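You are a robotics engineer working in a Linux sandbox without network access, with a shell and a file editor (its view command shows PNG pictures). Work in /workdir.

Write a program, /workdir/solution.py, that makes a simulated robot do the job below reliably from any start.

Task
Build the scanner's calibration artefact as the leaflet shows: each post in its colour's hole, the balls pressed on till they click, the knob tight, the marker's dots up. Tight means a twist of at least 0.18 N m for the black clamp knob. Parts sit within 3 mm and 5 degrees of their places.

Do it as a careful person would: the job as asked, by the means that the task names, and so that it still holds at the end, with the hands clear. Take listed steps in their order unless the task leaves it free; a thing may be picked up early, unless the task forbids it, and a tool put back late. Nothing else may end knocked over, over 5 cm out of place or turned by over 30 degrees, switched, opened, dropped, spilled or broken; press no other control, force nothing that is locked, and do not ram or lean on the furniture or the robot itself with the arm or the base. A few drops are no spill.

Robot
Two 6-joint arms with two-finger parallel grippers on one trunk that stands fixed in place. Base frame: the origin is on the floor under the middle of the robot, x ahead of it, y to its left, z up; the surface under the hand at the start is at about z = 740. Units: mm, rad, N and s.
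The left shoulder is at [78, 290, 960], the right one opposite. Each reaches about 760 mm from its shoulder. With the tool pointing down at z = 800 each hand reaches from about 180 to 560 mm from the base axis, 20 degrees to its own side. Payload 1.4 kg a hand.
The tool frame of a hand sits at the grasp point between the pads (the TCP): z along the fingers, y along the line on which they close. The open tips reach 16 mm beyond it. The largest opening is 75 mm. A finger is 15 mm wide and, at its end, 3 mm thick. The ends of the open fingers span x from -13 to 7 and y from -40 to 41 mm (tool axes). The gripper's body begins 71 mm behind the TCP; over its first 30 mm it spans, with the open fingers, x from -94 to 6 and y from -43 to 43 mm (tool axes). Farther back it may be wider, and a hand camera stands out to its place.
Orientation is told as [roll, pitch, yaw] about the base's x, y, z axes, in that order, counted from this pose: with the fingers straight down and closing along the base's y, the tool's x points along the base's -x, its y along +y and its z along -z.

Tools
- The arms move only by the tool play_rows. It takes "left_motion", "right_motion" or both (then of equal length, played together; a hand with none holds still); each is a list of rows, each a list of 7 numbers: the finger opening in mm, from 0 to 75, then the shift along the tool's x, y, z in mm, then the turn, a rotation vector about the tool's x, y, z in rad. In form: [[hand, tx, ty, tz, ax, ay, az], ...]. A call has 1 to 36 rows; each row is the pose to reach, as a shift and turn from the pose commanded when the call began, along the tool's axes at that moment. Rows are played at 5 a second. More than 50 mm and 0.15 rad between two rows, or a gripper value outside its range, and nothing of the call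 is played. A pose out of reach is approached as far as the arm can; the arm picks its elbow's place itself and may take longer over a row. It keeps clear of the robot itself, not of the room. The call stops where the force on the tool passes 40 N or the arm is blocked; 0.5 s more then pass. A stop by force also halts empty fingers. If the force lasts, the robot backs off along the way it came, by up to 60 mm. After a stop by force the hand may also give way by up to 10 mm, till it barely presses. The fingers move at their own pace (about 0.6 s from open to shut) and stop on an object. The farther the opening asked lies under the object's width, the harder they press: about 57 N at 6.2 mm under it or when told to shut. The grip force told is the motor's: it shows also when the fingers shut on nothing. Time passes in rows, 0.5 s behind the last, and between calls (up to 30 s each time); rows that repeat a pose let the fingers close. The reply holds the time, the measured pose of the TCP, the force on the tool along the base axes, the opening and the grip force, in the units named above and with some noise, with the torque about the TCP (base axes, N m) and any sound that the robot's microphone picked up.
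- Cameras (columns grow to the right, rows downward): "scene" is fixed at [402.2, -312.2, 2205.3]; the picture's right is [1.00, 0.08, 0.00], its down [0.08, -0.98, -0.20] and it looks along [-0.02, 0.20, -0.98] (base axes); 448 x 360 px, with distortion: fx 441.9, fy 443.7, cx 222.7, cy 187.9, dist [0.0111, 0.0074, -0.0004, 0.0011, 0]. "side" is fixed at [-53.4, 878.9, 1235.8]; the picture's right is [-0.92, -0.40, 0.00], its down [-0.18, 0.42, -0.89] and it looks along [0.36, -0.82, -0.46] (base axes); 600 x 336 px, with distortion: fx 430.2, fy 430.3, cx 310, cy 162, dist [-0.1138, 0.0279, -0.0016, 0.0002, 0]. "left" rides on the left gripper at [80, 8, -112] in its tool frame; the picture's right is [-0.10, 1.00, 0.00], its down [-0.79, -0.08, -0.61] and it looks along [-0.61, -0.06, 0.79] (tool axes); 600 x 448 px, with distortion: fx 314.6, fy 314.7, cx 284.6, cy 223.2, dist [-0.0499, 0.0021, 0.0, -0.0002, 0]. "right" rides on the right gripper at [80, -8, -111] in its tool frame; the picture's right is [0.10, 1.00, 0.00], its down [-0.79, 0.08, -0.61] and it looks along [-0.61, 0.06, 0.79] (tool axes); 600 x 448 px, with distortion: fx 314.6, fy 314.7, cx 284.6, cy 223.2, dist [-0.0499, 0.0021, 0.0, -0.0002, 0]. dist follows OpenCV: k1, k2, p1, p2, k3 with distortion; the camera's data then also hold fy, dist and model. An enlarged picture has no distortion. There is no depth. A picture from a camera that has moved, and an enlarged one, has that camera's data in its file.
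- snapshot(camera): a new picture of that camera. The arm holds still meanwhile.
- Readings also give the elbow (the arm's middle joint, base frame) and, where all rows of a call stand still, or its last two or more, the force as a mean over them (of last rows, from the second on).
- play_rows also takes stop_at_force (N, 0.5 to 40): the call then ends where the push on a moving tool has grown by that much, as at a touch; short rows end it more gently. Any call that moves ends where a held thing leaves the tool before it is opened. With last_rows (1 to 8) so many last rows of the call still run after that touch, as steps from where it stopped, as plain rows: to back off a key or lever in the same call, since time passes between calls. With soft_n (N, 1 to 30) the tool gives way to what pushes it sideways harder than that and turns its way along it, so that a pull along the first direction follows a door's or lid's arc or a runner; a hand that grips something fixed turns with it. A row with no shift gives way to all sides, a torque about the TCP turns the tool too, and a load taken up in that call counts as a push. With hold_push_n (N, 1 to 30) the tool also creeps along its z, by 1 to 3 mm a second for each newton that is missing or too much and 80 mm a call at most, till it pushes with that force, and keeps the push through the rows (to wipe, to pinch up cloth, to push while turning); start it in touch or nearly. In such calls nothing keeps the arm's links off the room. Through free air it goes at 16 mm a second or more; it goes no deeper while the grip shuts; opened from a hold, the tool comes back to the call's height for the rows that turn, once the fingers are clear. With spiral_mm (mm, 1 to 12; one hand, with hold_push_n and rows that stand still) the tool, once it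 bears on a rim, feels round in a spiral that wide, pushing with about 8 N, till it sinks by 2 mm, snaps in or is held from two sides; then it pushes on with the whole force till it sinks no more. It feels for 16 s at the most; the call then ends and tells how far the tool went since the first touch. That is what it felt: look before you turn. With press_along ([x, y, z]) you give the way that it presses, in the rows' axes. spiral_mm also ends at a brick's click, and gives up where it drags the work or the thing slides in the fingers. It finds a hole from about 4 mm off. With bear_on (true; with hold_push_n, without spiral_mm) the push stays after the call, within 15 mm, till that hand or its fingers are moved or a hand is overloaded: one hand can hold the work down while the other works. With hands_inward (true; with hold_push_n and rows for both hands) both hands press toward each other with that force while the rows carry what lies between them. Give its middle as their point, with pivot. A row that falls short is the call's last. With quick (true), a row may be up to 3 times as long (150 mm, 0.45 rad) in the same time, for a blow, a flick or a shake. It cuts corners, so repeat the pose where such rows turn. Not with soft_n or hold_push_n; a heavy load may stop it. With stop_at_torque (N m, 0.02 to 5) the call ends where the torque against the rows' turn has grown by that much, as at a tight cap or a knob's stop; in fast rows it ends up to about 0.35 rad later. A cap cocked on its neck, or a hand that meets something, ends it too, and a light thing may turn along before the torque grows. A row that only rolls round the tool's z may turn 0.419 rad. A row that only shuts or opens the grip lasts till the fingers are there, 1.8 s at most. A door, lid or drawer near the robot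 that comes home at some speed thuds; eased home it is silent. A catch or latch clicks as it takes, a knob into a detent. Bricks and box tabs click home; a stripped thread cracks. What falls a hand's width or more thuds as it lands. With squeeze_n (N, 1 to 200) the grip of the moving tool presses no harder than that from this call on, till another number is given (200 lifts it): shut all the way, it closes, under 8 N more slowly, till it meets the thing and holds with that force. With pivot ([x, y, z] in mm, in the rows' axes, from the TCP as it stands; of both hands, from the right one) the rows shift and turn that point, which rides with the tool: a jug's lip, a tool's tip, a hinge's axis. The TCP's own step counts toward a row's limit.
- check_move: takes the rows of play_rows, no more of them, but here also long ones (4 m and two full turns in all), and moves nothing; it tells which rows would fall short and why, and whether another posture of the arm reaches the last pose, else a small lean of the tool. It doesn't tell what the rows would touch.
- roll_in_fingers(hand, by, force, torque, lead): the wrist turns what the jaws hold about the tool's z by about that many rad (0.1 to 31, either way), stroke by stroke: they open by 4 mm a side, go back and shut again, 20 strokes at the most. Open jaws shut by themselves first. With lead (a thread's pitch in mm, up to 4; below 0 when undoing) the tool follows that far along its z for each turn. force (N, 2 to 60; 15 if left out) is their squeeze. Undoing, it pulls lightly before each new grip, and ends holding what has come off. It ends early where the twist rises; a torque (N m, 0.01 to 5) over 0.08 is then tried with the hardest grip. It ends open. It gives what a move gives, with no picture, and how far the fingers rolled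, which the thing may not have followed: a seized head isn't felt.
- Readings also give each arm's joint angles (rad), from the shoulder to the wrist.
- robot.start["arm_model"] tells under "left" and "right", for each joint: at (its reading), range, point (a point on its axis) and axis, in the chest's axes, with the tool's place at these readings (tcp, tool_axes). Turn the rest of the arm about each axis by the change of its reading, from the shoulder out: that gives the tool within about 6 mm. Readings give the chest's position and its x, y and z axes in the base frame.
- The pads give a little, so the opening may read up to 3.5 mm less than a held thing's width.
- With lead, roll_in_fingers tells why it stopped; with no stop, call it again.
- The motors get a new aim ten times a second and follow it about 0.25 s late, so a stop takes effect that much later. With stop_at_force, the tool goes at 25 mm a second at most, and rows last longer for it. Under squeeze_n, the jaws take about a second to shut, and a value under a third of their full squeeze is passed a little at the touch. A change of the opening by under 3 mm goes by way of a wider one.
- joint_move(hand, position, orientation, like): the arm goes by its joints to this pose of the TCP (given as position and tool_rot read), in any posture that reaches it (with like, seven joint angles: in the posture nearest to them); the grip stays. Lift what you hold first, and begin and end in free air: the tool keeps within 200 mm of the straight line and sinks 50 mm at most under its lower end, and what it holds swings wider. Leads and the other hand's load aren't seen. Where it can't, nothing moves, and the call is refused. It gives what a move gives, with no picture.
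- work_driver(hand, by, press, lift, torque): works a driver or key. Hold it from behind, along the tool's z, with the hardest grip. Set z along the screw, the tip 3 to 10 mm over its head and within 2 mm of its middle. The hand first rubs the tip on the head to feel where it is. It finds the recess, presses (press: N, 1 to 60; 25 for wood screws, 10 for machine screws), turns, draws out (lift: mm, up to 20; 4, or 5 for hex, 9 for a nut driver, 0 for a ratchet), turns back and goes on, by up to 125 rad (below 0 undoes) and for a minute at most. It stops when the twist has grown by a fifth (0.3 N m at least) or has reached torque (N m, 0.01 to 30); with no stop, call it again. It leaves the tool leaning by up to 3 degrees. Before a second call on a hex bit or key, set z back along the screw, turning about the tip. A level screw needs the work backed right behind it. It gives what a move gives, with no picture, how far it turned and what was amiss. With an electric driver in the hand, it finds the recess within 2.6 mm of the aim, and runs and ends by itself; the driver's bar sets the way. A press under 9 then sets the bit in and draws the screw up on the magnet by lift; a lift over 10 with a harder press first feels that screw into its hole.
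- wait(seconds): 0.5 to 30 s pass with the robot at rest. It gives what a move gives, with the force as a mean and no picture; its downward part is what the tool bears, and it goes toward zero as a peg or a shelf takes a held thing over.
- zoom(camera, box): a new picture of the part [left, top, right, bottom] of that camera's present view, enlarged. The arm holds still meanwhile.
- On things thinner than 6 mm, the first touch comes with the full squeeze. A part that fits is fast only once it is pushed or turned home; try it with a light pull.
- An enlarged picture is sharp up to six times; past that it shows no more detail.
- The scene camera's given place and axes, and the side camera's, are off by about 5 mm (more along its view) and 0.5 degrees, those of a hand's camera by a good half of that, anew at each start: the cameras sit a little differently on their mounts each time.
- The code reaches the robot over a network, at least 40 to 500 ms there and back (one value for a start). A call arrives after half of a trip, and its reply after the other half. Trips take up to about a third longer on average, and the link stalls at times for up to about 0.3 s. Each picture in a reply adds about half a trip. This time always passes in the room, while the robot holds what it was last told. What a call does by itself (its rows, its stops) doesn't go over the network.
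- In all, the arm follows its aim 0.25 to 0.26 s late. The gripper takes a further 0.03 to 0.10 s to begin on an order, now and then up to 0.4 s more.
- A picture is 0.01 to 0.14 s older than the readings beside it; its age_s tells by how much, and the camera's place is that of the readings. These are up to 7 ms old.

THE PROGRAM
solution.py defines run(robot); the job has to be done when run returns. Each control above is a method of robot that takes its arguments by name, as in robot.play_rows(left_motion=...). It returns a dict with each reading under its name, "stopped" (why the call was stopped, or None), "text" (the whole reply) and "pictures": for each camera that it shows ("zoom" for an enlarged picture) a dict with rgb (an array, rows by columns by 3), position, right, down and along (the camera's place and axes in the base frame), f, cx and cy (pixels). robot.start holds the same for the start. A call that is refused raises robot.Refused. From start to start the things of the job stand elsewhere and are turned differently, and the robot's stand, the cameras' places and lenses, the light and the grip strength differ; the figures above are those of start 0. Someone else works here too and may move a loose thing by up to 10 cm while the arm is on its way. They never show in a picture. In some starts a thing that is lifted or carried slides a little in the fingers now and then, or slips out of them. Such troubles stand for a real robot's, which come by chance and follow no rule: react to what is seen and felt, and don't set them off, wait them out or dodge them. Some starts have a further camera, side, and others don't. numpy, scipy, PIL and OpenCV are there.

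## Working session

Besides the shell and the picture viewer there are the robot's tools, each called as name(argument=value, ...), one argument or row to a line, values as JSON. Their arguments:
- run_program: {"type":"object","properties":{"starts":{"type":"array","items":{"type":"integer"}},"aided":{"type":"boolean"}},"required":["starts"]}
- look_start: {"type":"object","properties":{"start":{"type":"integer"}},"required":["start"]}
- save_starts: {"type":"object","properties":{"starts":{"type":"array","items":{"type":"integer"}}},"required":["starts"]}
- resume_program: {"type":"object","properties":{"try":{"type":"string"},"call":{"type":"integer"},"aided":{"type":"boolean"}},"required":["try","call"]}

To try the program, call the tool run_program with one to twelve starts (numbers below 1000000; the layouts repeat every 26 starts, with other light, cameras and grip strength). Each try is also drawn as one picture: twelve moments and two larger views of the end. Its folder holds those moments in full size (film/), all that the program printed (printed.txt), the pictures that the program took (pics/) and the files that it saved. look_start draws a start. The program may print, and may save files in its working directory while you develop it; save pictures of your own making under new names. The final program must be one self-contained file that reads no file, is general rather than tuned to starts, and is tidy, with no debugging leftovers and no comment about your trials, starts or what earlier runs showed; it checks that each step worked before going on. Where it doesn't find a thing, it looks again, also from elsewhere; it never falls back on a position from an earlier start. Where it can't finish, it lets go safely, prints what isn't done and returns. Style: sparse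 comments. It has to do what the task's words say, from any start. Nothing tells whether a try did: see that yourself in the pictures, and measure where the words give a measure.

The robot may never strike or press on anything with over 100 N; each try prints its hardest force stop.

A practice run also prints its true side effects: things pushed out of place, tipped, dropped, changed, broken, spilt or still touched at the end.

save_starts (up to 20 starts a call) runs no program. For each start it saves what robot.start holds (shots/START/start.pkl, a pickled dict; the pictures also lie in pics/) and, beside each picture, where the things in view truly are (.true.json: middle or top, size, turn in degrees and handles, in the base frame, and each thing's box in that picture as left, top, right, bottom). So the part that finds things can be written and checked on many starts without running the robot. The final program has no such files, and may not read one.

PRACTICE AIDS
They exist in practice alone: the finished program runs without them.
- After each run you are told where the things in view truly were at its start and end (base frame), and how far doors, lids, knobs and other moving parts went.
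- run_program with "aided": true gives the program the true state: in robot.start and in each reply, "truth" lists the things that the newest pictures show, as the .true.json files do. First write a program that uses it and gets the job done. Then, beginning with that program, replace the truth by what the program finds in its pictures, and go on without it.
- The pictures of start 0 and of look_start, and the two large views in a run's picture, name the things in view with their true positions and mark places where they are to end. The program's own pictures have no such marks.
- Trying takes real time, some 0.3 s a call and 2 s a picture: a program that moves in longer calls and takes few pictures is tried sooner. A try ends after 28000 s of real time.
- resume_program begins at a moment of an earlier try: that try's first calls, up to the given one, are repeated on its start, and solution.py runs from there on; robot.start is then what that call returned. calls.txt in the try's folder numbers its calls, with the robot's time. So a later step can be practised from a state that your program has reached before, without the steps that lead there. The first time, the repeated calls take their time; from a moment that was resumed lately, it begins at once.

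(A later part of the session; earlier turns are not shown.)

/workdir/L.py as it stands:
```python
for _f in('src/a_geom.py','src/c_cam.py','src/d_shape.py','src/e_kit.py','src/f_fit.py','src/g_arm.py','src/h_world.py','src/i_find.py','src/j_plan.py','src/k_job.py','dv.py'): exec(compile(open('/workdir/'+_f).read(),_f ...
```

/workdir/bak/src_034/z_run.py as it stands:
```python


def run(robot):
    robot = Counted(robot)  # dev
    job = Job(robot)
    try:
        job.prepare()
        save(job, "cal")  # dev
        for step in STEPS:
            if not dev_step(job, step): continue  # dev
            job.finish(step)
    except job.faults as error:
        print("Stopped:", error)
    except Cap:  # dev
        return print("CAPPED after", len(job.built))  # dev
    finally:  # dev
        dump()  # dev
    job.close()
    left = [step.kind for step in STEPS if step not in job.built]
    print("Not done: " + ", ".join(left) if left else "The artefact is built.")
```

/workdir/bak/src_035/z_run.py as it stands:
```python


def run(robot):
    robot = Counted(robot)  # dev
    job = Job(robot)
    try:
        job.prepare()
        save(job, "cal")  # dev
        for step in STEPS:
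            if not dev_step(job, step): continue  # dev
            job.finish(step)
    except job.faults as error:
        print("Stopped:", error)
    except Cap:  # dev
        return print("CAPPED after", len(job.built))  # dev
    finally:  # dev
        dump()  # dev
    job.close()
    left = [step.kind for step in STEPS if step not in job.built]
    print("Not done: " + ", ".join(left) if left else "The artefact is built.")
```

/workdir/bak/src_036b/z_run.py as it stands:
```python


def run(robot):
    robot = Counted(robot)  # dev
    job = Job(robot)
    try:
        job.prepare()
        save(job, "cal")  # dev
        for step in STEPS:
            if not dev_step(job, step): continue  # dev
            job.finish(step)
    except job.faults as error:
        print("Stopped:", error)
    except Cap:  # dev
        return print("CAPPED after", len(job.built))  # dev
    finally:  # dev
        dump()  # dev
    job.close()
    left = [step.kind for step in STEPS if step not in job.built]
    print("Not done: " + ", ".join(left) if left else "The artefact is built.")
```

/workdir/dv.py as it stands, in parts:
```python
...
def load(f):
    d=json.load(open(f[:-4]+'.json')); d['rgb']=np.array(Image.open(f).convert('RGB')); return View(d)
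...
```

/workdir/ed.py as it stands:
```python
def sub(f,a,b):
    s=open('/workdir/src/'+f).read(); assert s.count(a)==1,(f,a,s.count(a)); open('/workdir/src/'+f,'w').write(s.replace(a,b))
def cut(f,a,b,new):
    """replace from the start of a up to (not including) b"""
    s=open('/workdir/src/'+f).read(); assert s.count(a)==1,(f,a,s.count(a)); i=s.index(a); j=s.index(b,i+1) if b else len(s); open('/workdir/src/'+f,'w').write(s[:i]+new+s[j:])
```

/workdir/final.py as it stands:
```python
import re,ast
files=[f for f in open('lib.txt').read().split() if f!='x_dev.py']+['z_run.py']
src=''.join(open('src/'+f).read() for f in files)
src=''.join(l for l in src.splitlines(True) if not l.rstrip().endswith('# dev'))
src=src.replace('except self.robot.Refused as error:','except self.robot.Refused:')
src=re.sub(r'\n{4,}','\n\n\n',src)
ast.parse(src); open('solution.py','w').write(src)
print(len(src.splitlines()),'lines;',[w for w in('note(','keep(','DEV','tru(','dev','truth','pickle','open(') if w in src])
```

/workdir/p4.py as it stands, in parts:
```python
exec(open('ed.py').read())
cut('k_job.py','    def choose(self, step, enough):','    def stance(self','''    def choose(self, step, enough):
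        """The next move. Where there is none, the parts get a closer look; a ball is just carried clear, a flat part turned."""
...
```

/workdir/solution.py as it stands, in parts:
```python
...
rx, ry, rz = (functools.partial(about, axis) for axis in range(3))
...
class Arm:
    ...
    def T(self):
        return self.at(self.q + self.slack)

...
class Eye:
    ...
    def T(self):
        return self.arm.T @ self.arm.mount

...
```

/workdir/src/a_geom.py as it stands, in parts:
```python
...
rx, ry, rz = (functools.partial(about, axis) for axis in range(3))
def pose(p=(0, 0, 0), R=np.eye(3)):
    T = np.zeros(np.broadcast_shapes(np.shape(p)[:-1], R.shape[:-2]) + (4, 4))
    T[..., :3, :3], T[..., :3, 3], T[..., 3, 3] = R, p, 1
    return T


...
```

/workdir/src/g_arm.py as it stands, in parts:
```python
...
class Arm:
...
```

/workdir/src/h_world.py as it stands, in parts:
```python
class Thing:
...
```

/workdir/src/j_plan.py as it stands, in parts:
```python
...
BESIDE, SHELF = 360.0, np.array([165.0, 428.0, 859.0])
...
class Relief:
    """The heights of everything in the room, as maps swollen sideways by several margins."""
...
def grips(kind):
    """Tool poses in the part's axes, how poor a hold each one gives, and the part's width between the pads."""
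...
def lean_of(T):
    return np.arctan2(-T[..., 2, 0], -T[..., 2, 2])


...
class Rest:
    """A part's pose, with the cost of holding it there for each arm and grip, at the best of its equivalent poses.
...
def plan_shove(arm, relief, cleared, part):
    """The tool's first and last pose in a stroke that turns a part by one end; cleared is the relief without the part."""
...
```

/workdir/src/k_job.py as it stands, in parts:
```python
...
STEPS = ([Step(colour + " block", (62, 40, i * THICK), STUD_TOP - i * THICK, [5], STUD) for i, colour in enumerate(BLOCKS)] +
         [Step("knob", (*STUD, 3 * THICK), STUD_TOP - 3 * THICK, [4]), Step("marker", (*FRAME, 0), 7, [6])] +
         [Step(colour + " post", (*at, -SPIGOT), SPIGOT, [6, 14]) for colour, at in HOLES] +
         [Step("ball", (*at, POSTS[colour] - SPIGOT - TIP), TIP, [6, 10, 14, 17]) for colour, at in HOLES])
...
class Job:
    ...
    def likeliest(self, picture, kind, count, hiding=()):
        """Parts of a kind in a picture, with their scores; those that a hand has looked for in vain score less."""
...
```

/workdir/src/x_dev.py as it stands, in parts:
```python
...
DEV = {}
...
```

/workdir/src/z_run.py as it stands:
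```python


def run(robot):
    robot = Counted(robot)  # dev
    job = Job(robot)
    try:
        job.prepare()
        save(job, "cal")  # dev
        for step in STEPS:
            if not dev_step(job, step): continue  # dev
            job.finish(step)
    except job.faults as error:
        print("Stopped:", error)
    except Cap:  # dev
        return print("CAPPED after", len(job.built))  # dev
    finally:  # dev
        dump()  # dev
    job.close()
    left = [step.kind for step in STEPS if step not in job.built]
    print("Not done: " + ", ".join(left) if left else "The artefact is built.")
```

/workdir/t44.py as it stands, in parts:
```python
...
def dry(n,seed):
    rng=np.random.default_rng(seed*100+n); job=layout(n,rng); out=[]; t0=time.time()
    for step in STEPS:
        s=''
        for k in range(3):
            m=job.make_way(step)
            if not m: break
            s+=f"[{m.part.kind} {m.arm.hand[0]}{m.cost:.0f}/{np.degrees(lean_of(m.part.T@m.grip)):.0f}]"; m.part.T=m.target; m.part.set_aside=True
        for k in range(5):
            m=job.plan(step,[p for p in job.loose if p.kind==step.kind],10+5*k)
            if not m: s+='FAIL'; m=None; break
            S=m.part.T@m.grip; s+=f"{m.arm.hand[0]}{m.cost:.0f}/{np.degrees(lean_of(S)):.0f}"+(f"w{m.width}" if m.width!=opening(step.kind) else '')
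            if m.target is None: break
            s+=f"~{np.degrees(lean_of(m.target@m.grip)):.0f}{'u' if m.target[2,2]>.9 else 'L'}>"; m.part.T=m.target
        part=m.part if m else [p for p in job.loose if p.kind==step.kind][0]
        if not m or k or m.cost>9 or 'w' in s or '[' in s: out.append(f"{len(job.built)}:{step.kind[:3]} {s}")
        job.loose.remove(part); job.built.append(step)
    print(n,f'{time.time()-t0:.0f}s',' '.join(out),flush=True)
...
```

```bash
cd /workdir; ls shots | sort -n | tr '\n' ' '; cat dv.py | head -60; nproc; free -g; cat > t62.py <<'EOF'
exec(open('L.py').read())
import time
class R: start=pickle.load(open('shots/0/start.pkl','rb'))
arm=Arm(R,"right"); BESIDE=900
print([ (k,len(grips(k)[0]),set(grips(k)[2])) for k in ('green block','grey block','ball','knob','marker','red post')])
for sh,off in ((0,0),(-25,-.1),(15,.05)):
  arm.offset=np.array([0,0,0,off,0,0]); arm.shift=np.array([sh,0,0.])
  print('shift',sh)
  for kind in ('green block',):
    for r in (570,600,620,640,660):
        s=''
        for yaw in (0,30,45,60,75,90):
            part=Thing(kind,pose([60+r,-300,740],rz(np.radians(yaw)))); cl=Relief([]); 
            c=[Rest([arm],cl,kind,part.T,care).cost.min() for care in (1,0,-.6)]
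            st=plan_shove(arm,Relief([part]),cl,part)
            s+=f" {yaw:2}:"+('A' if c[0]<99 else 'B' if c[1]<99 else 'C' if c[2]<99 else '-')+(f"s{np.degrees(lean_of(st[0])):2.0f}" if st else '   ')
        print(kind[:5],r,s,flush=True)
EOF
time python3 t62.py
```

```text
0 1 2 3 4 5 6 7 8 9 10 11 12 13 14 15 16 17 18 19 78 79 80 81 82 87 88 92 96 104 105 106 107 111 113 114 118 119 122 123 import json,glob,pickle,sys,os
from PIL import Image
def load(f):
    d=json.load(open(f[:-4]+'.json')); d['rgb']=np.array(Image.open(f).convert('RGB')); return View(d)
def show(im,out='v/a.png',s=1):
    if s!=1: im=cv2.resize(im,None,fx=s,fy=s,interpolation=cv2.INTER_CUBIC)
    Image.fromarray(im).save(out)
def tile(ims,cols,out='v/a.png',s=1):
    h=max(i.shape[0] for i in ims);w=max(i.shape[1] for i in ims)
    W=np.zeros((h*((len(ims)+cols-1)//cols),w*min(cols,len(ims)),3),np.uint8)
    for j,i in enumerate(ims): W[(j//cols)*h:(j//cols)*h+i.shape[0],(j%cols)*w:(j%cols)*w+i.shape[1]]=i if i.ndim==3 else i[...,None]
    show(W,out,s)
np.set_printoptions(precision=2,suppress=True,linewidth=200)
def pic(f,cast=None):
    d=json.load(open(f[:-4]+'.json')); d['rgb']=np.array(Image.open(f).convert('RGB'))
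    return Picture(d,colour_cast(d['rgb']) if cast is None else cast)
def draw(p,items,s=2,crop=None):
    im=cv2.resize(p.rgb,None,fx=s,fy=s,interpolation=cv2.INTER_CUBIC); allp=[]
    for shape,T,others,col in items:
        t=Trace(p,shape,T,others); allp.append(t.uv)
        for u in t.uv: cv2.circle(im,tuple(np.round(((u+.5)*s-.5)*16).astype(int)),14,col,-1,cv2.LINE_AA,4)
    if crop:
        c=np.vstack(allp).mean(0)*s; x,y=np.clip(c-crop/2,0,np.maximum(np.array(im.shape[1::-1])-crop,0)).astype(int); im=im[y:y+crop,x:x+crop]
    return im
def rpy(T): return np.degrees(Rotation.from_matrix(T[:3,:3]).as_euler('xyz'))
from scipy.spatial import cKDTree
def refine(make,par,data,sigma,rounds=3,loose=2.0):
    """data: list of [picture,T,others,guess]; refines the shape parameters in par (dict)."""
    names=list(par)
    for it in range(rounds):
        sh=make(**par); shk=[make(**{**par,k:par[k]+0.01}) for k in names]
        A=np.eye(len(names))/loose**2;b=np.zeros(len(names));sup=[]
        for d in data:
            p,T,oth=d[:3]
            f=Fit([p],sh,T if len(d)<4 else d[3],sigma,oth,search=0 if len(d)<4 else 4); d[1]=f.T; sup.append(f.support)
            t=Trace(p,sh,f.T,oth)
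            if len(t.P)<10: continue
            off,st=t.peaks(max(3,1.5*t.scale)); w=st*np.exp(-.5*(off/max(1.5,0.8*t.scale))**2); i=w.argmax(1); e=np.arange(len(i)); r=off[e,i]; w=w[e,i]**2
            Jp=np.array([((p.pixel(apply(f.moved(x),t.P))-t.uv)*t.normal).sum(1)/x.sum() for x in np.diag([.01]*3+[1e-4]*3)]).T
            Js=[]
            for s in shk:
                k=Trace(p,s,f.T,oth); dist,j=cKDTree(k.P).query(t.P); Js.append(np.where(dist<0.05,((k.uv[j]-t.uv)*t.normal).sum(1)/0.01,0))
            J=np.c_[np.array(Js).T,Jp]; Hh=J.T@(J*w[:,None]); g=J.T@(w*r); n=len(names); Hh[n:,n:]+=f.prior
            if len(d)>3: g[n:]-=f.prior@gap(f.guess@f.middle,f.T@f.middle)
            K=Hh[:n,n:]@np.linalg.inv(Hh[n:,n:]); A+=Hh[:n,:n]-K@Hh[n:,:n]; b+=g[:n]-K@g[n:]
        dx=np.linalg.solve(A,b); par={k:float(par[k]+x) for k,x in zip(names,dx)}
        print(round(np.mean(sup),3),{k:round(v,2) for k,v in par.items()})
    print('sd',np.sqrt(np.diag(np.linalg.inv(A))))
    return par
COL=[(220,0,0),(0,140,0),(0,0,255),(200,120,0),(160,0,160),(0,160,160),(90,90,90)]
def plot(series,w=420,h=260,title='',dots=True):
    im=np.full((h,w,3),255,np.uint8); S=[np.c_[np.arange(len(s)),s] if np.ndim(s)==1 else np.asarray(s) for s in series]
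    a=np.vstack(S); lo,hi=a.min(0),a.max(0); hi=np.maximum(hi,lo+1e-6)
    f=lambda p:np.c_[40+(p[:,0]-lo[0])/(hi[0]-lo[0])*(w-50),h-20-(p[:,1]-lo[1])/(hi[1]-lo[1])*(h-40)].round().astype(np.int32)
    for y in np.linspace(lo[1],hi[1],5):
        v=f(np.array([[lo[0],y]]))[0,1]; cv2.line(im,(40,v),(w,v),(220,220,220)); cv2.putText(im,'%.3g'%y,(0,v+4),0,.35,(0,0,0))
    for x in np.linspace(lo[0],hi[0],5):
        u=f(np.array([[x,lo[1]]]))[0,0]; cv2.line(im,(u,20),(u,h-20),(220,220,220)); cv2.putText(im,'%.3g'%x,(u-14,h-5),0,.35,(0,0,0))
    for s,c in zip(S,COL*5):
        P=f(s); cv2.polylines(im,[P],False,c,1,cv2.LINE_AA)
2
               total        used        free      shared  buff/cache   available
Mem:               3           0           3           0           0           3
Swap:              0           0           0
[('green block', 456, {np.float64(56.0), np.float64(34.0)}), ('grey block', 228, {np.float64(54.0)}), ('ball', 600, {np.float64(31.712047869411386)}), ('knob', 120, {np.float64(25.651597306693716)}), ('marker', 1080, {np.float64(44.0)}), ('red post', 360, {np.float64(16.0)})]
shift 0
green 570   0:A    30:A    45:A    60:A    75:A    90:A   
green 600   0:A    30:A    45:A    60:A    75:A    90:A   
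green 620   0:A    30:A    45:A    60:A    75:A    90:A   
green 640   0:A    30:A    45:A    60:A    75:A    90:A   
green 660   0:A    30:A    45:-s48 60:A    75:A    90:A   
shift -25
green 570   0:A    30:A    45:A    60:A    75:A    90:A   
green 600   0:A    30:A    45:A    60:A    75:A    90:A   
green 620   0:A    30:A    45:-s48 60:A    75:A    90:A   
green 640   0:A    30:-    45:-    60:-    75:A    90:A   
green 660   0:B    30:-    45:-    60:-    75:-    90:-   
shift 15
green 570   0:A    30:A    45:A    60:A    75:A    90:A   
green 600   0:A    30:A    45:A    60:A    75:A    90:A   
green 620   0:A    30:A    45:A    60:A    75:A    90:A   
green 640   0:A    30:A    45:A    60:A    75:A    90:A   
green 660   0:A    30:A    45:-s48 60:A    75:A    90:A   
real	0m12.402s
user	0m12.326s
sys	0m0.112s
```

```bash
cd /workdir; cat > src/y_test.py <<'EOF'

_dev_step, _grips = dev_step, grips
def dev_step(job, step):
    if STEPS.index(step) > 2: return False
    if 'shove' not in DEV:
        DEV['shove'] = int(DEV['robot'].start['pictures']['scene']['rgb'].sum()) % 2
        print('forced shove' if DEV['shove'] else 'crosswise')
    return _dev_step(job, step)
def grips(kind):
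    G = _grips(kind)
    if kind == 'green block' and DEV.get('shove'):
        return tuple(a[G[2] < 50] for a in G)
    return G
EOF
cat build.sh; ./build.sh $(cat lib.txt) y_test.py z_run.py; timeout 250 python3 mock.py 9 450 2>&1 | tail -5
```

```text
#!/bin/sh
cd /workdir/src; cat "$@" > ../solution.py; cd ..; python3 -m py_compile solution.py
forced shove
0:32 1:56 2:29 Not done: knob, marker, red post, red post, yellow post, yellow post, blue post, ball, ball, ball, ball, ball
152 calls 281.3 s 32 cpu
```

run_program(
  starts=[48,74,100,126,152,178],
  aided=true,
)

```text
start 48: the program ran to its end; ended at 600 s after 244 calls; force stops 0; side effects: none; picture: runs/037_start48/film.png
truly, at the start (base frame, mm): artefact base middle [435.0, 52.0, 775.0], turned -88.0 degrees; long post middle [483.0, 343.0, 796.0], turned -89.0 degrees; medium post middle [482.0, 418.0, 785.0], turned -89.0 degrees; short post middle [534.0, 418.0, 774.0], turned -134.0 degrees; medium post middle [484.0, 268.0, 785.0], turned -89.0 degrees; short post middle [590.0, 238.0, 766.0], turned 132.0 degrees; large step block middle [272.0, 141.0, 746.0], turned 8.0 degrees; medium step block middle [248.0, -19.0, 746.0], turned 51.0 degrees; small step block middle [670.0, -285.0, 746.0], turned -93.0 degrees; dot marker block middle [428.0, -114.0, 756.0], turned 68.0 degrees; reference ball middle [369.0, -394.0, 758.0], turned 153.0 degrees; reference ball middle [570.0, -427.0, 758.0], turned 39.0 degrees; reference ball middle [270.0, -97.0, 758.0], turned 179.0 degrees; reference ball middle [577.0, -17.0, 758.0], turned -93.0 degrees; reference ball middle [272.0, -196.0, 766.0], turned 155.0 degrees; black clamp knob middle [308.0, 327.0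, 760.0], turned -12.0 degrees
truly, at the end (base frame, mm): artefact base middle [435.0, 52.0, 775.0], turned -88.0 degrees; long post middle [483.0, 343.0, 796.0], turned -89.0 degrees; medium post middle [482.0, 418.0, 785.0], turned -89.0 degrees; short post middle [534.0, 418.0, 774.0], turned -134.0 degrees; medium post middle [484.0, 268.0, 785.0], turned -89.0 degrees; short post middle [590.0, 238.0, 766.0], turned 132.0 degrees; large step block middle [478.0, -8.0, 768.0], turned -88.0 degrees; medium step block middle [477.0, -8.0, 780.0], turned 91.0 degrees; small step block middle [478.0, -9.0, 792.0], turned 92.0 degrees; dot marker block middle [428.0, -114.0, 756.0], turned 68.0 degrees; reference ball middle [369.0, -394.0, 758.0], turned 153.0 degrees; reference ball middle [570.0, -427.0, 758.0], turned 39.0 degrees; reference ball middle [270.0, -97.0, 758.0], turned 179.0 degrees; reference ball middle [577.0, -17.0, 758.0], turned -93.0 degrees; reference ball middle [272.0, -196.0, 766.0], turned 155.0 degrees; black clamp knob middle [308.0, 327.0, 760.0], turned -12.0 degrees
forced shove
0:66 1:42 2:91 Not done: knob, marker, red post, red post, yellow post, yellow post, blue post, ball, ball, ball, ball, ball

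start 74: the program ran to its end; ended at 760 s after 297 calls; force stops 0; side effects: none; picture: runs/037_start74/film.png
truly, at the start (base frame, mm): artefact base middle [435.0, 52.0, 775.0], turned -88.0 degrees; long post middle [483.0, 343.0, 796.0], turned -89.0 degrees; medium post middle [482.0, 418.0, 785.0], turned -89.0 degrees; short post middle [534.0, 418.0, 774.0], turned -134.0 degrees; medium post middle [484.0, 268.0, 785.0], turned -89.0 degrees; short post middle [590.0, 238.0, 766.0], turned 132.0 degrees; large step block middle [272.0, 141.0, 746.0], turned 8.0 degrees; medium step block middle [248.0, -19.0, 746.0], turned 51.0 degrees; small step block middle [670.0, -285.0, 746.0], turned -93.0 degrees; dot marker block middle [428.0, -114.0, 756.0], turned 68.0 degrees; reference ball middle [369.0, -394.0, 758.0], turned 153.0 degrees; reference ball middle [570.0, -427.0, 758.0], turned 39.0 degrees; reference ball middle [270.0, -97.0, 758.0], turned 179.0 degrees; reference ball middle [577.0, -17.0, 758.0], turned -93.0 degrees; reference ball middle [272.0, -196.0, 766.0], turned 155.0 degrees; black clamp knob middle [308.0, 327.0, 760.0], turned -12.0 degrees
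truly, at the end (base frame, mm): artefact base middle [435.0, 52.0, 775.0], turned -88.0 degrees; long post middle [483.0, 343.0, 796.0], turned -89.0 degrees; medium post middle [482.0, 418.0, 785.0], turned -89.0 degrees; short post middle [534.0, 418.0, 774.0], turned -134.0 degrees; medium post middle [484.0, 268.0, 785.0], turned -89.0 degrees; short post middle [590.0, 238.0, 766.0], turned 132.0 degrees; large step block middle [477.0, -8.0, 768.0], turned -87.0 degrees; medium step block middle [477.0, -9.0, 780.0], turned 92.0 degrees; small step block middle [478.0, -9.0, 792.0], turned 92.0 degrees; dot marker block middle [428.0, -114.0, 756.0], turned 68.0 degrees; reference ball middle [369.0, -394.0, 758.0], turned 153.0 degrees; reference ball middle [570.0, -427.0, 758.0], turned 39.0 degrees; reference ball middle [270.0, -97.0, 758.0], turned 179.0 degrees; reference ball middle [577.0, -17.0, 758.0], turned -93.0 degrees; reference ball middle [272.0, -196.0, 766.0], turned 155.0 degrees; black clamp knob middle [308.0, 327.0, 760.0], turned -12.0 degrees
forced shove
0:80 1:82 2:90 Not done: knob, marker, red post, red post, yellow post, yellow post, blue post, ball, ball, ball, ball, ball

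start 100: the program ran to its end; ended at 591 s after 238 calls; force stops 0; side effects: none; picture: runs/037_start100/film.png
truly, at the start (base frame, mm): artefact base middle [435.0, 52.0, 775.0], turned -88.0 degrees; long post middle [483.0, 343.0, 796.0], turned -89.0 degrees; medium post middle [482.0, 418.0, 785.0], turned -89.0 degrees; short post middle [534.0, 418.0, 774.0], turned -134.0 degrees; medium post middle [484.0, 268.0, 785.0], turned -89.0 degrees; short post middle [590.0, 238.0, 766.0], turned 132.0 degrees; large step block middle [272.0, 141.0, 746.0], turned 8.0 degrees; medium step block middle [248.0, -19.0, 746.0], turned 51.0 degrees; small step block middle [670.0, -285.0, 746.0], turned -93.0 degrees; dot marker block middle [428.0, -114.0, 756.0], turned 68.0 degrees; reference ball middle [369.0, -394.0, 758.0], turned 153.0 degrees; reference ball middle [570.0, -427.0, 758.0], turned 39.0 degrees; reference ball middle [270.0, -97.0, 758.0], turned 179.0 degrees; reference ball middle [577.0, -17.0, 758.0], turned -93.0 degrees; reference ball middle [272.0, -196.0, 766.0], turned 155.0 degrees; black clamp knob middle [308.0, 327.0, 760.0], turned -12.0 degrees
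truly, at the end (base frame, mm): artefact base middle [435.0, 52.0, 775.0], turned -88.0 degrees; long post middle [483.0, 343.0, 796.0], turned -89.0 degrees; medium post middle [482.0, 418.0, 785.0], turned -89.0 degrees; short post middle [534.0, 418.0, 774.0], turned -134.0 degrees; medium post middle [484.0, 268.0, 785.0], turned -89.0 degrees; short post middle [590.0, 238.0, 766.0], turned 132.0 degrees; large step block middle [477.0, -9.0, 768.0], turned -88.0 degrees; medium step block middle [477.0, -9.0, 780.0], turned 92.0 degrees; small step block middle [478.0, -9.0, 792.0], turned -88.0 degrees; dot marker block middle [428.0, -114.0, 756.0], turned 68.0 degrees; reference ball middle [369.0, -394.0, 758.0], turned 153.0 degrees; reference ball middle [570.0, -427.0, 758.0], turned 39.0 degrees; reference ball middle [270.0, -97.0, 758.0], turned 179.0 degrees; reference ball middle [577.0, -17.0, 758.0], turned -93.0 degrees; reference ball middle [272.0, -196.0, 766.0], turned 155.0 degrees; black clamp knob middle [308.0, 327.0, 760.0], turned -12.0 degrees
forced shove
0:59 1:39 2:95 Not done: knob, marker, red post, red post, yellow post, yellow post, blue post, ball, ball, ball, ball, ball

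start 126: the program ran to its end; ended at 585 s after 253 calls; force stops 0; side effects: none; picture: runs/037_start126/film.png
truly, at the start (base frame, mm): artefact base middle [435.0, 52.0, 775.0], turned -88.0 degrees; long post middle [483.0, 343.0, 796.0], turned -89.0 degrees; medium post middle [482.0, 418.0, 785.0], turned -89.0 degrees; short post middle [534.0, 417.0, 774.0], turned -134.0 degrees; medium post middle [484.0, 268.0, 785.0], turned -89.0 degrees; short post middle [590.0, 238.0, 766.0], turned 132.0 degrees; large step block middle [272.0, 140.0, 746.0], turned 7.0 degrees; medium step block middle [248.0, -19.0, 746.0], turned 51.0 degrees; small step block middle [670.0, -286.0, 746.0], turned -93.0 degrees; dot marker block middle [428.0, -114.0, 756.0], turned 68.0 degrees; reference ball middle [369.0, -394.0, 758.0], turned 153.0 degrees; reference ball middle [570.0, -427.0, 758.0], turned 39.0 degrees; reference ball middle [270.0, -97.0, 758.0], turned 179.0 degrees; reference ball middle [577.0, -17.0, 758.0], turned -93.0 degrees; reference ball middle [272.0, -196.0, 766.0], turned 155.0 degrees; black clamp knob middle [309.0, 326.0, 760.0], turned -12.0 degrees
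truly, at the end (base frame, mm): artefact base middle [435.0, 52.0, 775.0], turned -88.0 degrees; long post middle [483.0, 343.0, 796.0], turned -89.0 degrees; medium post middle [482.0, 418.0, 785.0], turned -89.0 degrees; short post middle [534.0, 417.0, 774.0], turned -134.0 degrees; medium post middle [484.0, 268.0, 785.0], turned -89.0 degrees; short post middle [590.0, 238.0, 766.0], turned 132.0 degrees; large step block middle [477.0, -9.0, 768.0], turned -88.0 degrees; medium step block middle [477.0, -9.0, 780.0], turned 92.0 degrees; small step block middle [478.0, -8.0, 792.0], turned -88.0 degrees; dot marker block middle [428.0, -114.0, 756.0], turned 68.0 degrees; reference ball middle [369.0, -394.0, 758.0], turned 153.0 degrees; reference ball middle [570.0, -427.0, 758.0], turned 39.0 degrees; reference ball middle [270.0, -97.0, 758.0], turned 179.0 degrees; reference ball middle [577.0, -17.0, 758.0], turned -93.0 degrees; reference ball middle [272.0, -196.0, 766.0], turned 155.0 degrees; black clamp knob middle [309.0, 326.0, 760.0], turned -12.0 degrees
crosswise
0:88 1:42 2:77 Not done: knob, marker, red post, red post, yellow post, yellow post, blue post, ball, ball, ball, ball, ball

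start 152: the program ran to its end; ended at 520 s after 214 calls; force stops 0; side effects: none; picture: runs/037_start152/film.png
truly, at the start (base frame, mm): artefact base middle [435.0, 52.0, 775.0], turned -88.0 degrees; long post middle [483.0, 343.0, 796.0], turned -89.0 degrees; medium post middle [482.0, 418.0, 785.0], turned -89.0 degrees; short post middle [534.0, 418.0, 774.0], turned -134.0 degrees; medium post middle [484.0, 268.0, 785.0], turned -89.0 degrees; short post middle [590.0, 238.0, 766.0], turned 132.0 degrees; large step block middle [272.0, 141.0, 746.0], turned 8.0 degrees; medium step block middle [248.0, -19.0, 746.0], turned 51.0 degrees; small step block middle [670.0, -285.0, 746.0], turned -93.0 degrees; dot marker block middle [428.0, -114.0, 756.0], turned 68.0 degrees; reference ball middle [369.0, -394.0, 758.0], turned 153.0 degrees; reference ball middle [570.0, -427.0, 758.0], turned 39.0 degrees; reference ball middle [270.0, -97.0, 758.0], turned 179.0 degrees; reference ball middle [577.0, -17.0, 758.0], turned -93.0 degrees; reference ball middle [272.0, -196.0, 766.0], turned 155.0 degrees; black clamp knob middle [308.0, 327.0, 760.0], turned -12.0 degrees
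truly, at the end (base frame, mm): artefact base middle [435.0, 52.0, 775.0], turned -88.0 degrees; long post middle [483.0, 343.0, 796.0], turned -89.0 degrees; medium post middle [482.0, 418.0, 785.0], turned -89.0 degrees; short post middle [534.0, 418.0, 774.0], turned -134.0 degrees; medium post middle [484.0, 268.0, 785.0], turned -89.0 degrees; short post middle [590.0, 238.0, 766.0], turned 132.0 degrees; large step block middle [477.0, -9.0, 768.0], turned -87.0 degrees; medium step block middle [477.0, -9.0, 780.0], turned 92.0 degrees; small step block middle [477.0, -8.0, 792.0], turned -88.0 degrees; dot marker block middle [428.0, -114.0, 756.0], turned 68.0 degrees; reference ball middle [369.0, -394.0, 758.0], turned 153.0 degrees; reference ball middle [570.0, -427.0, 758.0], turned 39.0 degrees; reference ball middle [270.0, -97.0, 758.0], turned 179.0 degrees; reference ball middle [577.0, -17.0, 758.0], turned -93.0 degrees; reference ball middle [272.0, -196.0, 766.0], turned 155.0 degrees; black clamp knob middle [308.0, 327.0, 760.0], turned -12.0 degrees
crosswise
0:77 1:43 2:49 Not done: knob, marker, red post, red post, yellow post, yellow post, blue post, ball, ball, ball, ball, ball

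start 178: the program ran to its end; ended at 524 s after 209 calls; force stops 0; side effects: none; picture: runs/037_start178/film.png
truly, at the start (base frame, mm): artefact base middle [435.0, 52.0, 775.0], turned -88.0 degrees; long post middle [483.0, 343.0, 796.0], turned -89.0 degrees; medium post middle [482.0, 418.0, 785.0], turned -89.0 degrees; short post middle [534.0, 418.0, 774.0], turned -134.0 degrees; medium post middle [484.0, 268.0, 785.0], turned -89.0 degrees; short post middle [590.0, 238.0, 766.0], turned 132.0 degrees; large step block middle [272.0, 141.0, 746.0], turned 8.0 degrees; medium step block middle [248.0, -19.0, 746.0], turned 51.0 degrees; small step block middle [670.0, -285.0, 746.0], turned -93.0 degrees; dot marker block middle [428.0, -114.0, 756.0], turned 68.0 degrees; reference ball middle [369.0, -394.0, 758.0], turned 153.0 degrees; reference ball middle [570.0, -427.0, 758.0], turned 39.0 degrees; reference ball middle [270.0, -97.0, 758.0], turned 179.0 degrees; reference ball middle [577.0, -17.0, 758.0], turned -93.0 degrees; reference ball middle [272.0, -196.0, 766.0], turned 155.0 degrees; black clamp knob middle [308.0, 327.0, 760.0], turned -12.0 degrees
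truly, at the end (base frame, mm): artefact base middle [435.0, 52.0, 775.0], turned -88.0 degrees; long post middle [483.0, 343.0, 796.0], turned -89.0 degrees; medium post middle [482.0, 418.0, 785.0], turned -89.0 degrees; short post middle [534.0, 418.0, 774.0], turned -134.0 degrees; medium post middle [484.0, 268.0, 785.0], turned -89.0 degrees; short post middle [590.0, 238.0, 766.0], turned 132.0 degrees; large step block middle [477.0, -9.0, 768.0], turned -88.0 degrees; medium step block middle [478.0, -8.0, 780.0], turned 92.0 degrees; small step block middle [478.0, -9.0, 792.0], turned -89.0 degrees; dot marker block middle [428.0, -114.0, 756.0], turned 68.0 degrees; reference ball middle [369.0, -394.0, 758.0], turned 153.0 degrees; reference ball middle [570.0, -427.0, 758.0], turned 39.0 degrees; reference ball middle [270.0, -97.0, 758.0], turned 179.0 degrees; reference ball middle [577.0, -17.0, 758.0], turned -93.0 degrees; reference ball middle [272.0, -196.0, 766.0], turned 155.0 degrees; black clamp knob middle [308.0, 327.0, 760.0], turned -12.0 degrees
crosswise
0:59 1:55 2:51 Not done: knob, marker, red post, red post, yellow post, yellow post, blue post, ball, ball, ball, ball, ball
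```

```bash
cd /workdir; for s in 48 74 100 126 152 178; do echo == $s; grep -n "STEP\|plan\|TROUBLE\|shove\|put down\|shut\|IN PLACE\|PLACED\|ADRIFT" runs/037_start$s/notes.txt | cut -c1-170 | awk '/STEP 2/{p=1} p||/TROUBLE/'; done
```

```text
== 48
100:[148] STEP 2 green block 6.60 min
101:[148] plan green block -0.60 inf None True None
106:[158] TROUBLE Lost('the green block is not where it was') [([618.0, -253.0, 746.0], -94.0, 0)] 
115:[173] plan green block 0.00 16.95 right False (array([ 629., -259.,  746.]), -18)
119:[177] plan green block 1.00 11.99 right False (array([ 619., -259.,  746.]), 0)
125:[188] shut 33.60 [ 0.17  3.11 -4.91 -0.19  1.59  0.48]
130:[195] put down [275.  45. 740.] 1.00 [0. 0. 0.] 8.17
131:[198] plan green block 1.00 1.61 right True (array([277.,  49., 746.]), 18)
138:[206] shut 32.90 [ 1.19 -1.34 -0.2   0.08  0.69  0.17]
156:[234] IN PLACE? [-0.18  0.03 -0.22 -0.95  0.11  0.3 ] True
160:[239] PLACED 0.78 [-0.08 -0.01 -0.53 -0.12  0.13  0.11]
== 74
156:[202] STEP 2 green block 9.10 min
157:[202] plan green block -0.60 inf None True None
158:[203] ADRIFT [-0.97  0.14  1.18  0.75  0.51  0.  ]
162:[209] plan green block -0.60 inf None True None
163:[210] ADRIFT [-0.26  1.74  1.4  -1.65  0.79  0.64]
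164:[215] shove from [-0.5  -0.13 -0.58] 42.00 [-44.11  -5.29   0.  ]
165:[216] shove to [5.44 0.71 1.68]
166:[217] TROUBLE Lost('the green block had to be turned') [([646.0, -286.0, 746.0], -104.0, 0)] 
175:[232] plan green block 0.00 22.61 right False (array([ 655., -278.,  746.]), -36)
178:[237] ADRIFT [-0.43  1.13  1.05 -0.61 -1.42 -0.84]
182:[245] shut 33.80 [ 2.04  1.49 -1.8  -0.98  0.74 -0.81]
187:[253] put down [320. -30. 740.] 1.00 [0. 0. 0.] 7.99
188:[256] plan green block 1.00 2.23 right True (array([323., -23., 746.]), 18)
195:[264] shut 33.20 [0.61 0.16 0.5  0.12 0.57 0.  ]
212:[287] IN PLACE? [-0.03 -0.02  0.21 -0.92 -0.08 -0.08] True
215:[292] PLACED 0.72 [ 0.02  0.25 -0.23 -0.09 -0.43 -0.12]
== 100
106:[138] STEP 2 green block 6.40 min
107:[138] plan green block -0.60 inf None True None
110:[144] plan green block -0.60 inf None True None
111:[149] shove from [-0.87 -0.67 -0.25] 42.00 [-44.19  -4.97   0.  ]
112:[150] shove to [5.74 3.14 0.24]
113:[151] TROUBLE Lost('the green block had to be turned') [([644.0, -286.0, 746.0], -100.0, 0)] 
122:[166] plan green block -0.60 inf None True None
125:[170] plan green block -0.60 inf None True None
126:[171] ADRIFT [-0.17  2.51 -2.42  0.08  0.95  0.85]
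127:[176] shove from [0.34 0.08 0.86] 36.00 [-43.65   1.6    0.  ]
128:[177] shove to [ 5.49 -1.44  1.37]
129:[178] TROUBLE Lost('the green block had to be turned') [([622.0, -282.0, 746.0], -114.0, 0)] 
138:[193] plan green block 1.00 7.07 right True (array([ 626., -286.,  746.]), 36)
142:[198] ADRIFT [ 0.22  2.53 -2.    0.02 -0.83  0.73]
146:[207] shut 33.20 [-0.84 -0.32  0.42 -0.25  0.43  0.03]
164:[228] IN PLACE? [ 0.56 -0.14  0.1   1.2   0.6   0.19] True
168:[233] PLACED 0.81 [ 0.36  0.03 -0.47  0.49  0.18  0.02]
== 126
120:[171] STEP 2 green block 7.40 min
121:[171] plan green block 1.00 9.88 right True (array([ 664., -286.,  746.]), 36)
122:[172] ADRIFT [-0.93 -0.31  1.32  0.63  0.61  0.1 ]
128:[187] shut 74.20 [-11.21   1.3    0.87   0.86  -1.2   -0.09]
129:[187] TROUBLE Trouble('the fingers missed the green block') [([660.0, -219.0, 746.0], -94.0, 0)] 
131:[190] plan green block 1.00 13.80 right True (array([ 665., -287.,  747.]), 34)
134:[193] ADRIFT [-0.38  2.47 -2.02  1.81 -0.94 -1.03]
136:[196] ADRIFT [ 0.47  0.9   0.78 -0.86  1.45  0.91]
139:[198] TROUBLE Lost('the green block is not where it was') [([660.0, -219.0, 746.0], -94.0, 0)] 
148:[213] plan green block 1.00 9.99 right True (array([ 654., -219.,  746.]), 36)
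149:[216] ADRIFT [ 0.32  1.13  0.45 -1.8   0.66  0.89]
154:[224] shut 54.70 [ 0.1  -0.19 -0.   -0.15  0.53 -0.07]
167:[243] IN PLACE? [ 0.39 -0.68  0.44 -0.61  0.71 -0.24] True
170:[248] PLACED 0.68 [ 0.69 -0.57 -0.16 -0.59  0.13 -0.22]
== 152
119:[160] STEP 2 green block 7.00 min
120:[160] plan green block 1.00 9.66 right True (array([ 666., -283.,  746.]), 36)
123:[166] plan green block 1.00 9.57 right True (array([ 673., -287.,  747.]), 34)
129:[174] shut 54.90 [-1.19  0.51 -0.46  0.04  0.56  0.29]
132:[177] ADRIFT [ 1.19 -2.44  0.95 -2.09 -1.54  1.75]
154:[204] IN PLACE? [ 0.34 -0.36  0.31 -0.4   0.33  0.15] True
158:[209] PLACED 0.61 [ 0.78  0.53 -0.09 -0.76  0.28  0.06]
== 178
114:[153] STEP 2 green block 7.20 min
115:[153] plan green block 1.00 9.93 right True (array([ 672., -285.,  746.]), 36)
118:[160] ADRIFT [-0.02  0.87  2.   -1.46  0.52 -0.17]
121:[168] shut 55.10 [ 1.11 -1.52  0.32  0.08  0.59  0.19]
131:[184] IN PLACE? [ 1.96 -0.68 23.79 -0.23 -0.69 -0.26] False
145:[199] IN PLACE? [-0.15  0.08  0.05  0.09 -0.07 -0.55] True
149:[204] PLACED 0.63 [-0.5  -0.2  -0.32 -0.63 -0.07 -0.69]
```

```bash
cd /workdir; sed -i "s/ if m.width!=opening(step.kind) else '')/ if m.span==56 else '')/" t44.py; (python3 t44.py 1 0 1 2 3 4 5 6 7 8 9 > o1.txt 2>&1 & python3 t44.py 1 10 11 12 13 14 15 16 17 18 19 > o2.txt 2>&1; wait); cat o1.txt o2.txt | cut -c1-260
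```

```text
0 44s 
1 45s 14:bal r17/-17~48u>r1/18
2 53s 1:ora l11/-2~0u>l1/18 14:bal r10/42~-24u>r1/24
3 68s 14:bal r15/-9~35L>r14/-30
4 31s 0:gre l8/1~-0u>r2/6 3:kno l9/30
5 55s 14:bal r8/-12~-12u>l1/24
Traceback (most recent call last):
  File "/workdir/t44.py", line 37, in <module>
    for n in [int(a) for a in sys.argv[2:]] or SV: dry(n,int(sys.argv[1]))
                                                   ~~~^^^^^^^^^^^^^^^^^^^^
  File "/workdir/t44.py", line 19, in dry
    rng=np.random.default_rng(seed*100+n); job=layout(n,rng); out=[]; t0=time.time()
                                               ~~~~~~^^^^^^^
  File "/workdir/t44.py", line 7, in layout
    F=found(n); job=Job.__new__(Job); job.fixed,job.base,job.loose,job.built,job.held=F[:3],F[3],F[4:],[],None
  File "dv.py", line 81, in found
    def found(n): return [Thing(k,T) for k,T in pickle.load(open(f'sv/found{n}.pkl','rb'))]
                                                            ~~~~^^^^^^^^^^^^^^^^^^^^^^^^^
FileNotFoundError: [Errno 2] No such file or directory: 'sv/found6.pkl'
10 66s 0:gre l13/-10~-12u>r1/6 14:bal r15/-6~-30L>r9/48~-18u>r1/18
Traceback (most recent call last):
  File "/workdir/t44.py", line 37, in <module>
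    for n in [int(a) for a in sys.argv[2:]] or SV: dry(n,int(sys.argv[1]))
                                                   ~~~^^^^^^^^^^^^^^^^^^^^
  File "/workdir/t44.py", line 19, in dry
    rng=np.random.default_rng(seed*100+n); job=layout(n,rng); out=[]; t0=time.time()
                                               ~~~~~~^^^^^^^
  File "/workdir/t44.py", line 7, in layout
    F=found(n); job=Job.__new__(Job); job.fixed,job.base,job.loose,job.built,job.held=F[:3],F[3],F[4:],[],None
  File "dv.py", line 81, in found
    def found(n): return [Thing(k,T) for k,T in pickle.load(open(f'sv/found{n}.pkl','rb'))]
                                                            ~~~~^^^^^^^^^^^^^^^^^^^^^^^^^
FileNotFoundError: [Errno 2] No such file or directory: 'sv/found11.pkl'
```

```bash
cd /workdir; python3 final.py; cp solution.py bak/final_038.py; rm -rf bak/src_038; cp -r src bak/src_038; wc solution.py; python3 -m pyflakes solution.py 2>&1 | head; grep -n "note(\|DEV\|# dev\|pickle\|open(" solution.py; awk 'length>140' solution.py | wc -l; python3 - <<'EOF'
import ast,re,collections
s=open('/workdir/solution.py').read(); t=ast.parse(s)
names=collections.Counter(re.findall(r'[A-Za-z_]\w*',s))
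defs=set()
for n in ast.walk(t):
    if isinstance(n,(ast.FunctionDef,ast.ClassDef)): defs.add(n.name)
    if isinstance(n,ast.Name) and isinstance(n.ctx,ast.Store): defs.add(n.id)
    if isinstance(n,ast.Attribute) and isinstance(n.ctx,ast.Store): defs.add(n.attr)
print('once',[d for d in defs if names[d]==1])
import random
random.seed(20381)
# layouts not met in the last unaided run, plus layout 22
old=[n%26 for n in (20,21,22,23,24,25,576347,352660,787999,139124,784607,358006)]
print(sorted(old))
rest=[l for l in range(26) if l not in old]; random.shuffle(rest)
L=rest[:11]+[22]; random.shuffle(L)
print(L,[26*random.randrange(1000,38000)+l for l in L])
EOF
timeout 200 python3 mock.py 9 400 2>&1 | tail -3
```

```text
2257 lines; []
  2257  14303 108657 solution.py
python3.13: No module named pyflakes
2
once []
[5, 5, 12, 17, 20, 21, 22, 22, 23, 24, 24, 25]
[3, 10, 18, 2, 13, 8, 22, 9, 7, 14, 16, 15] [866037, 143894, 360846, 574030, 723905, 280028, 507958, 658225, 562491, 824422, 617958, 821277]
    if len(sys.argv)>2: CAP["calls"]=int(sys.argv[2])
                        ^^^
NameError: name 'CAP' is not defined
```

```bash
cd /workdir; awk 'length>140{print NR": "length}' solution.py; timeout 280 python3 mock.py 9 2>&1 | tail -3
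```

```text
1629: 141
1807: 141
    h='left' if left_motion else 'right'; rows=left_motion or right_motion; assert len(rows)<=36; A=s.cmd[h]; job=DEV.get('job'); text=''; stop=None; s.rows+=len(rows)+2.5
                                                                                                                  ^^^
NameError: name 'DEV' is not defined
```

```bash
cd /workdir; sed -n '1629p;1807p' solution.py; cat final.py
```

```text
            self.loose += [thing for score, thing in self.likeliest(picture, kind, count) if score > (0.16 if kind == "blue post" else 0.27)]
            starts = [pose(-slid * arm.T[2, :3] * [1, 0, 1], ry(a)) @ self.H for a in np.radians(np.arange(-30, 31, 10)) for slid in (0, 13)]
import re,ast
files=[f for f in open('lib.txt').read().split() if f!='x_dev.py']+['z_run.py']
src=''.join(open('src/'+f).read() for f in files)
src=''.join(l for l in src.splitlines(True) if not l.rstrip().endswith('# dev'))
src=src.replace('except self.robot.Refused as error:','except self.robot.Refused:')
src=re.sub(r'\n{4,}','\n\n\n',src)
ast.parse(src); open('solution.py','w').write(src)
print(len(src.splitlines()),'lines;',[w for w in('note(','keep(','DEV','tru(','dev','truth','pickle','open(') if w in src])
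```

```bash
cd /workdir; cat > /tmp/e.py <<'EOF'
exec(open('/workdir/ed.py').read())
sub('k_job.py','''            self.loose += [thing for score, thing in self.likeliest(picture, kind, count) if score > (0.16 if kind == "blue post" else 0.27)]
''','''            needed = 0.16 if kind == "blue post" else 0.27
            self.loose += [thing for score, thing in self.likeliest(picture, kind, count) if score > needed]
''')
sub('k_job.py','''            starts = [pose(-slid * arm.T[2, :3] * [1, 0, 1], ry(a)) @ self.H for a in np.radians(np.arange(-30, 31, 10)) for slid in (0, 13)]
''','''            starts = [pose(-slid * arm.T[2, :3] * [1, 0, 1], ry(a)) @ self.H
                      for a in np.radians(np.arange(-30, 31, 10)) for slid in (0, 13)]
''')
EOF
python3 /tmp/e.py; python3 final.py; cp solution.py bak/final_038.py; rm -rf bak/src_038; cp -r src bak/src_038; python3 -c "import solution; print('ok')"; diff bak/final_035.py solution.py | grep -c '^[<>]'; tail -22 solution.py; head -30 solution.py
```

```text
2259 lines; []
ok
117
        raise Trouble(f"gave up on the {step.kind}: {trouble}")

    def close(self):
        """Put down what is held and take the hands away."""
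        for action in (self.withdraw, self.check_hold, lambda: self.held and self.put_down(), self.park):
            try:
                action()
            except self.faults as error:
                print("While clearing away:", error)


def run(robot):
    job = Job(robot)
    try:
        job.prepare()
        for step in STEPS:
            job.finish(step)
    except job.faults as error:
        print("Stopped:", error)
    job.close()
    left = [step.kind for step in STEPS if step not in job.built]
    print("Not done: " + ", ".join(left) if left else "The artefact is built.")
import collections
import functools
import itertools
import re

import cv2
import numpy as np
from scipy import ndimage, optimize
from scipy.spatial import ConvexHull
from scipy.spatial.transform import Rotation

HANDS = ("left", "right")
ORIGIN, UP = np.zeros(3), np.array([0.0, 0.0, 1.0])
DOWN = np.diag([-1.0, 1.0, -1.0])


def unit(v):
    v = np.asarray(v, float)
    return v / np.maximum(np.linalg.norm(v, axis=-1, keepdims=True), 1e-12)


def norm(v):
    return float(np.linalg.norm(v))


def wrap(a, period=2 * np.pi):
    return (a + period / 2) % period - period / 2


def turn(v):
```

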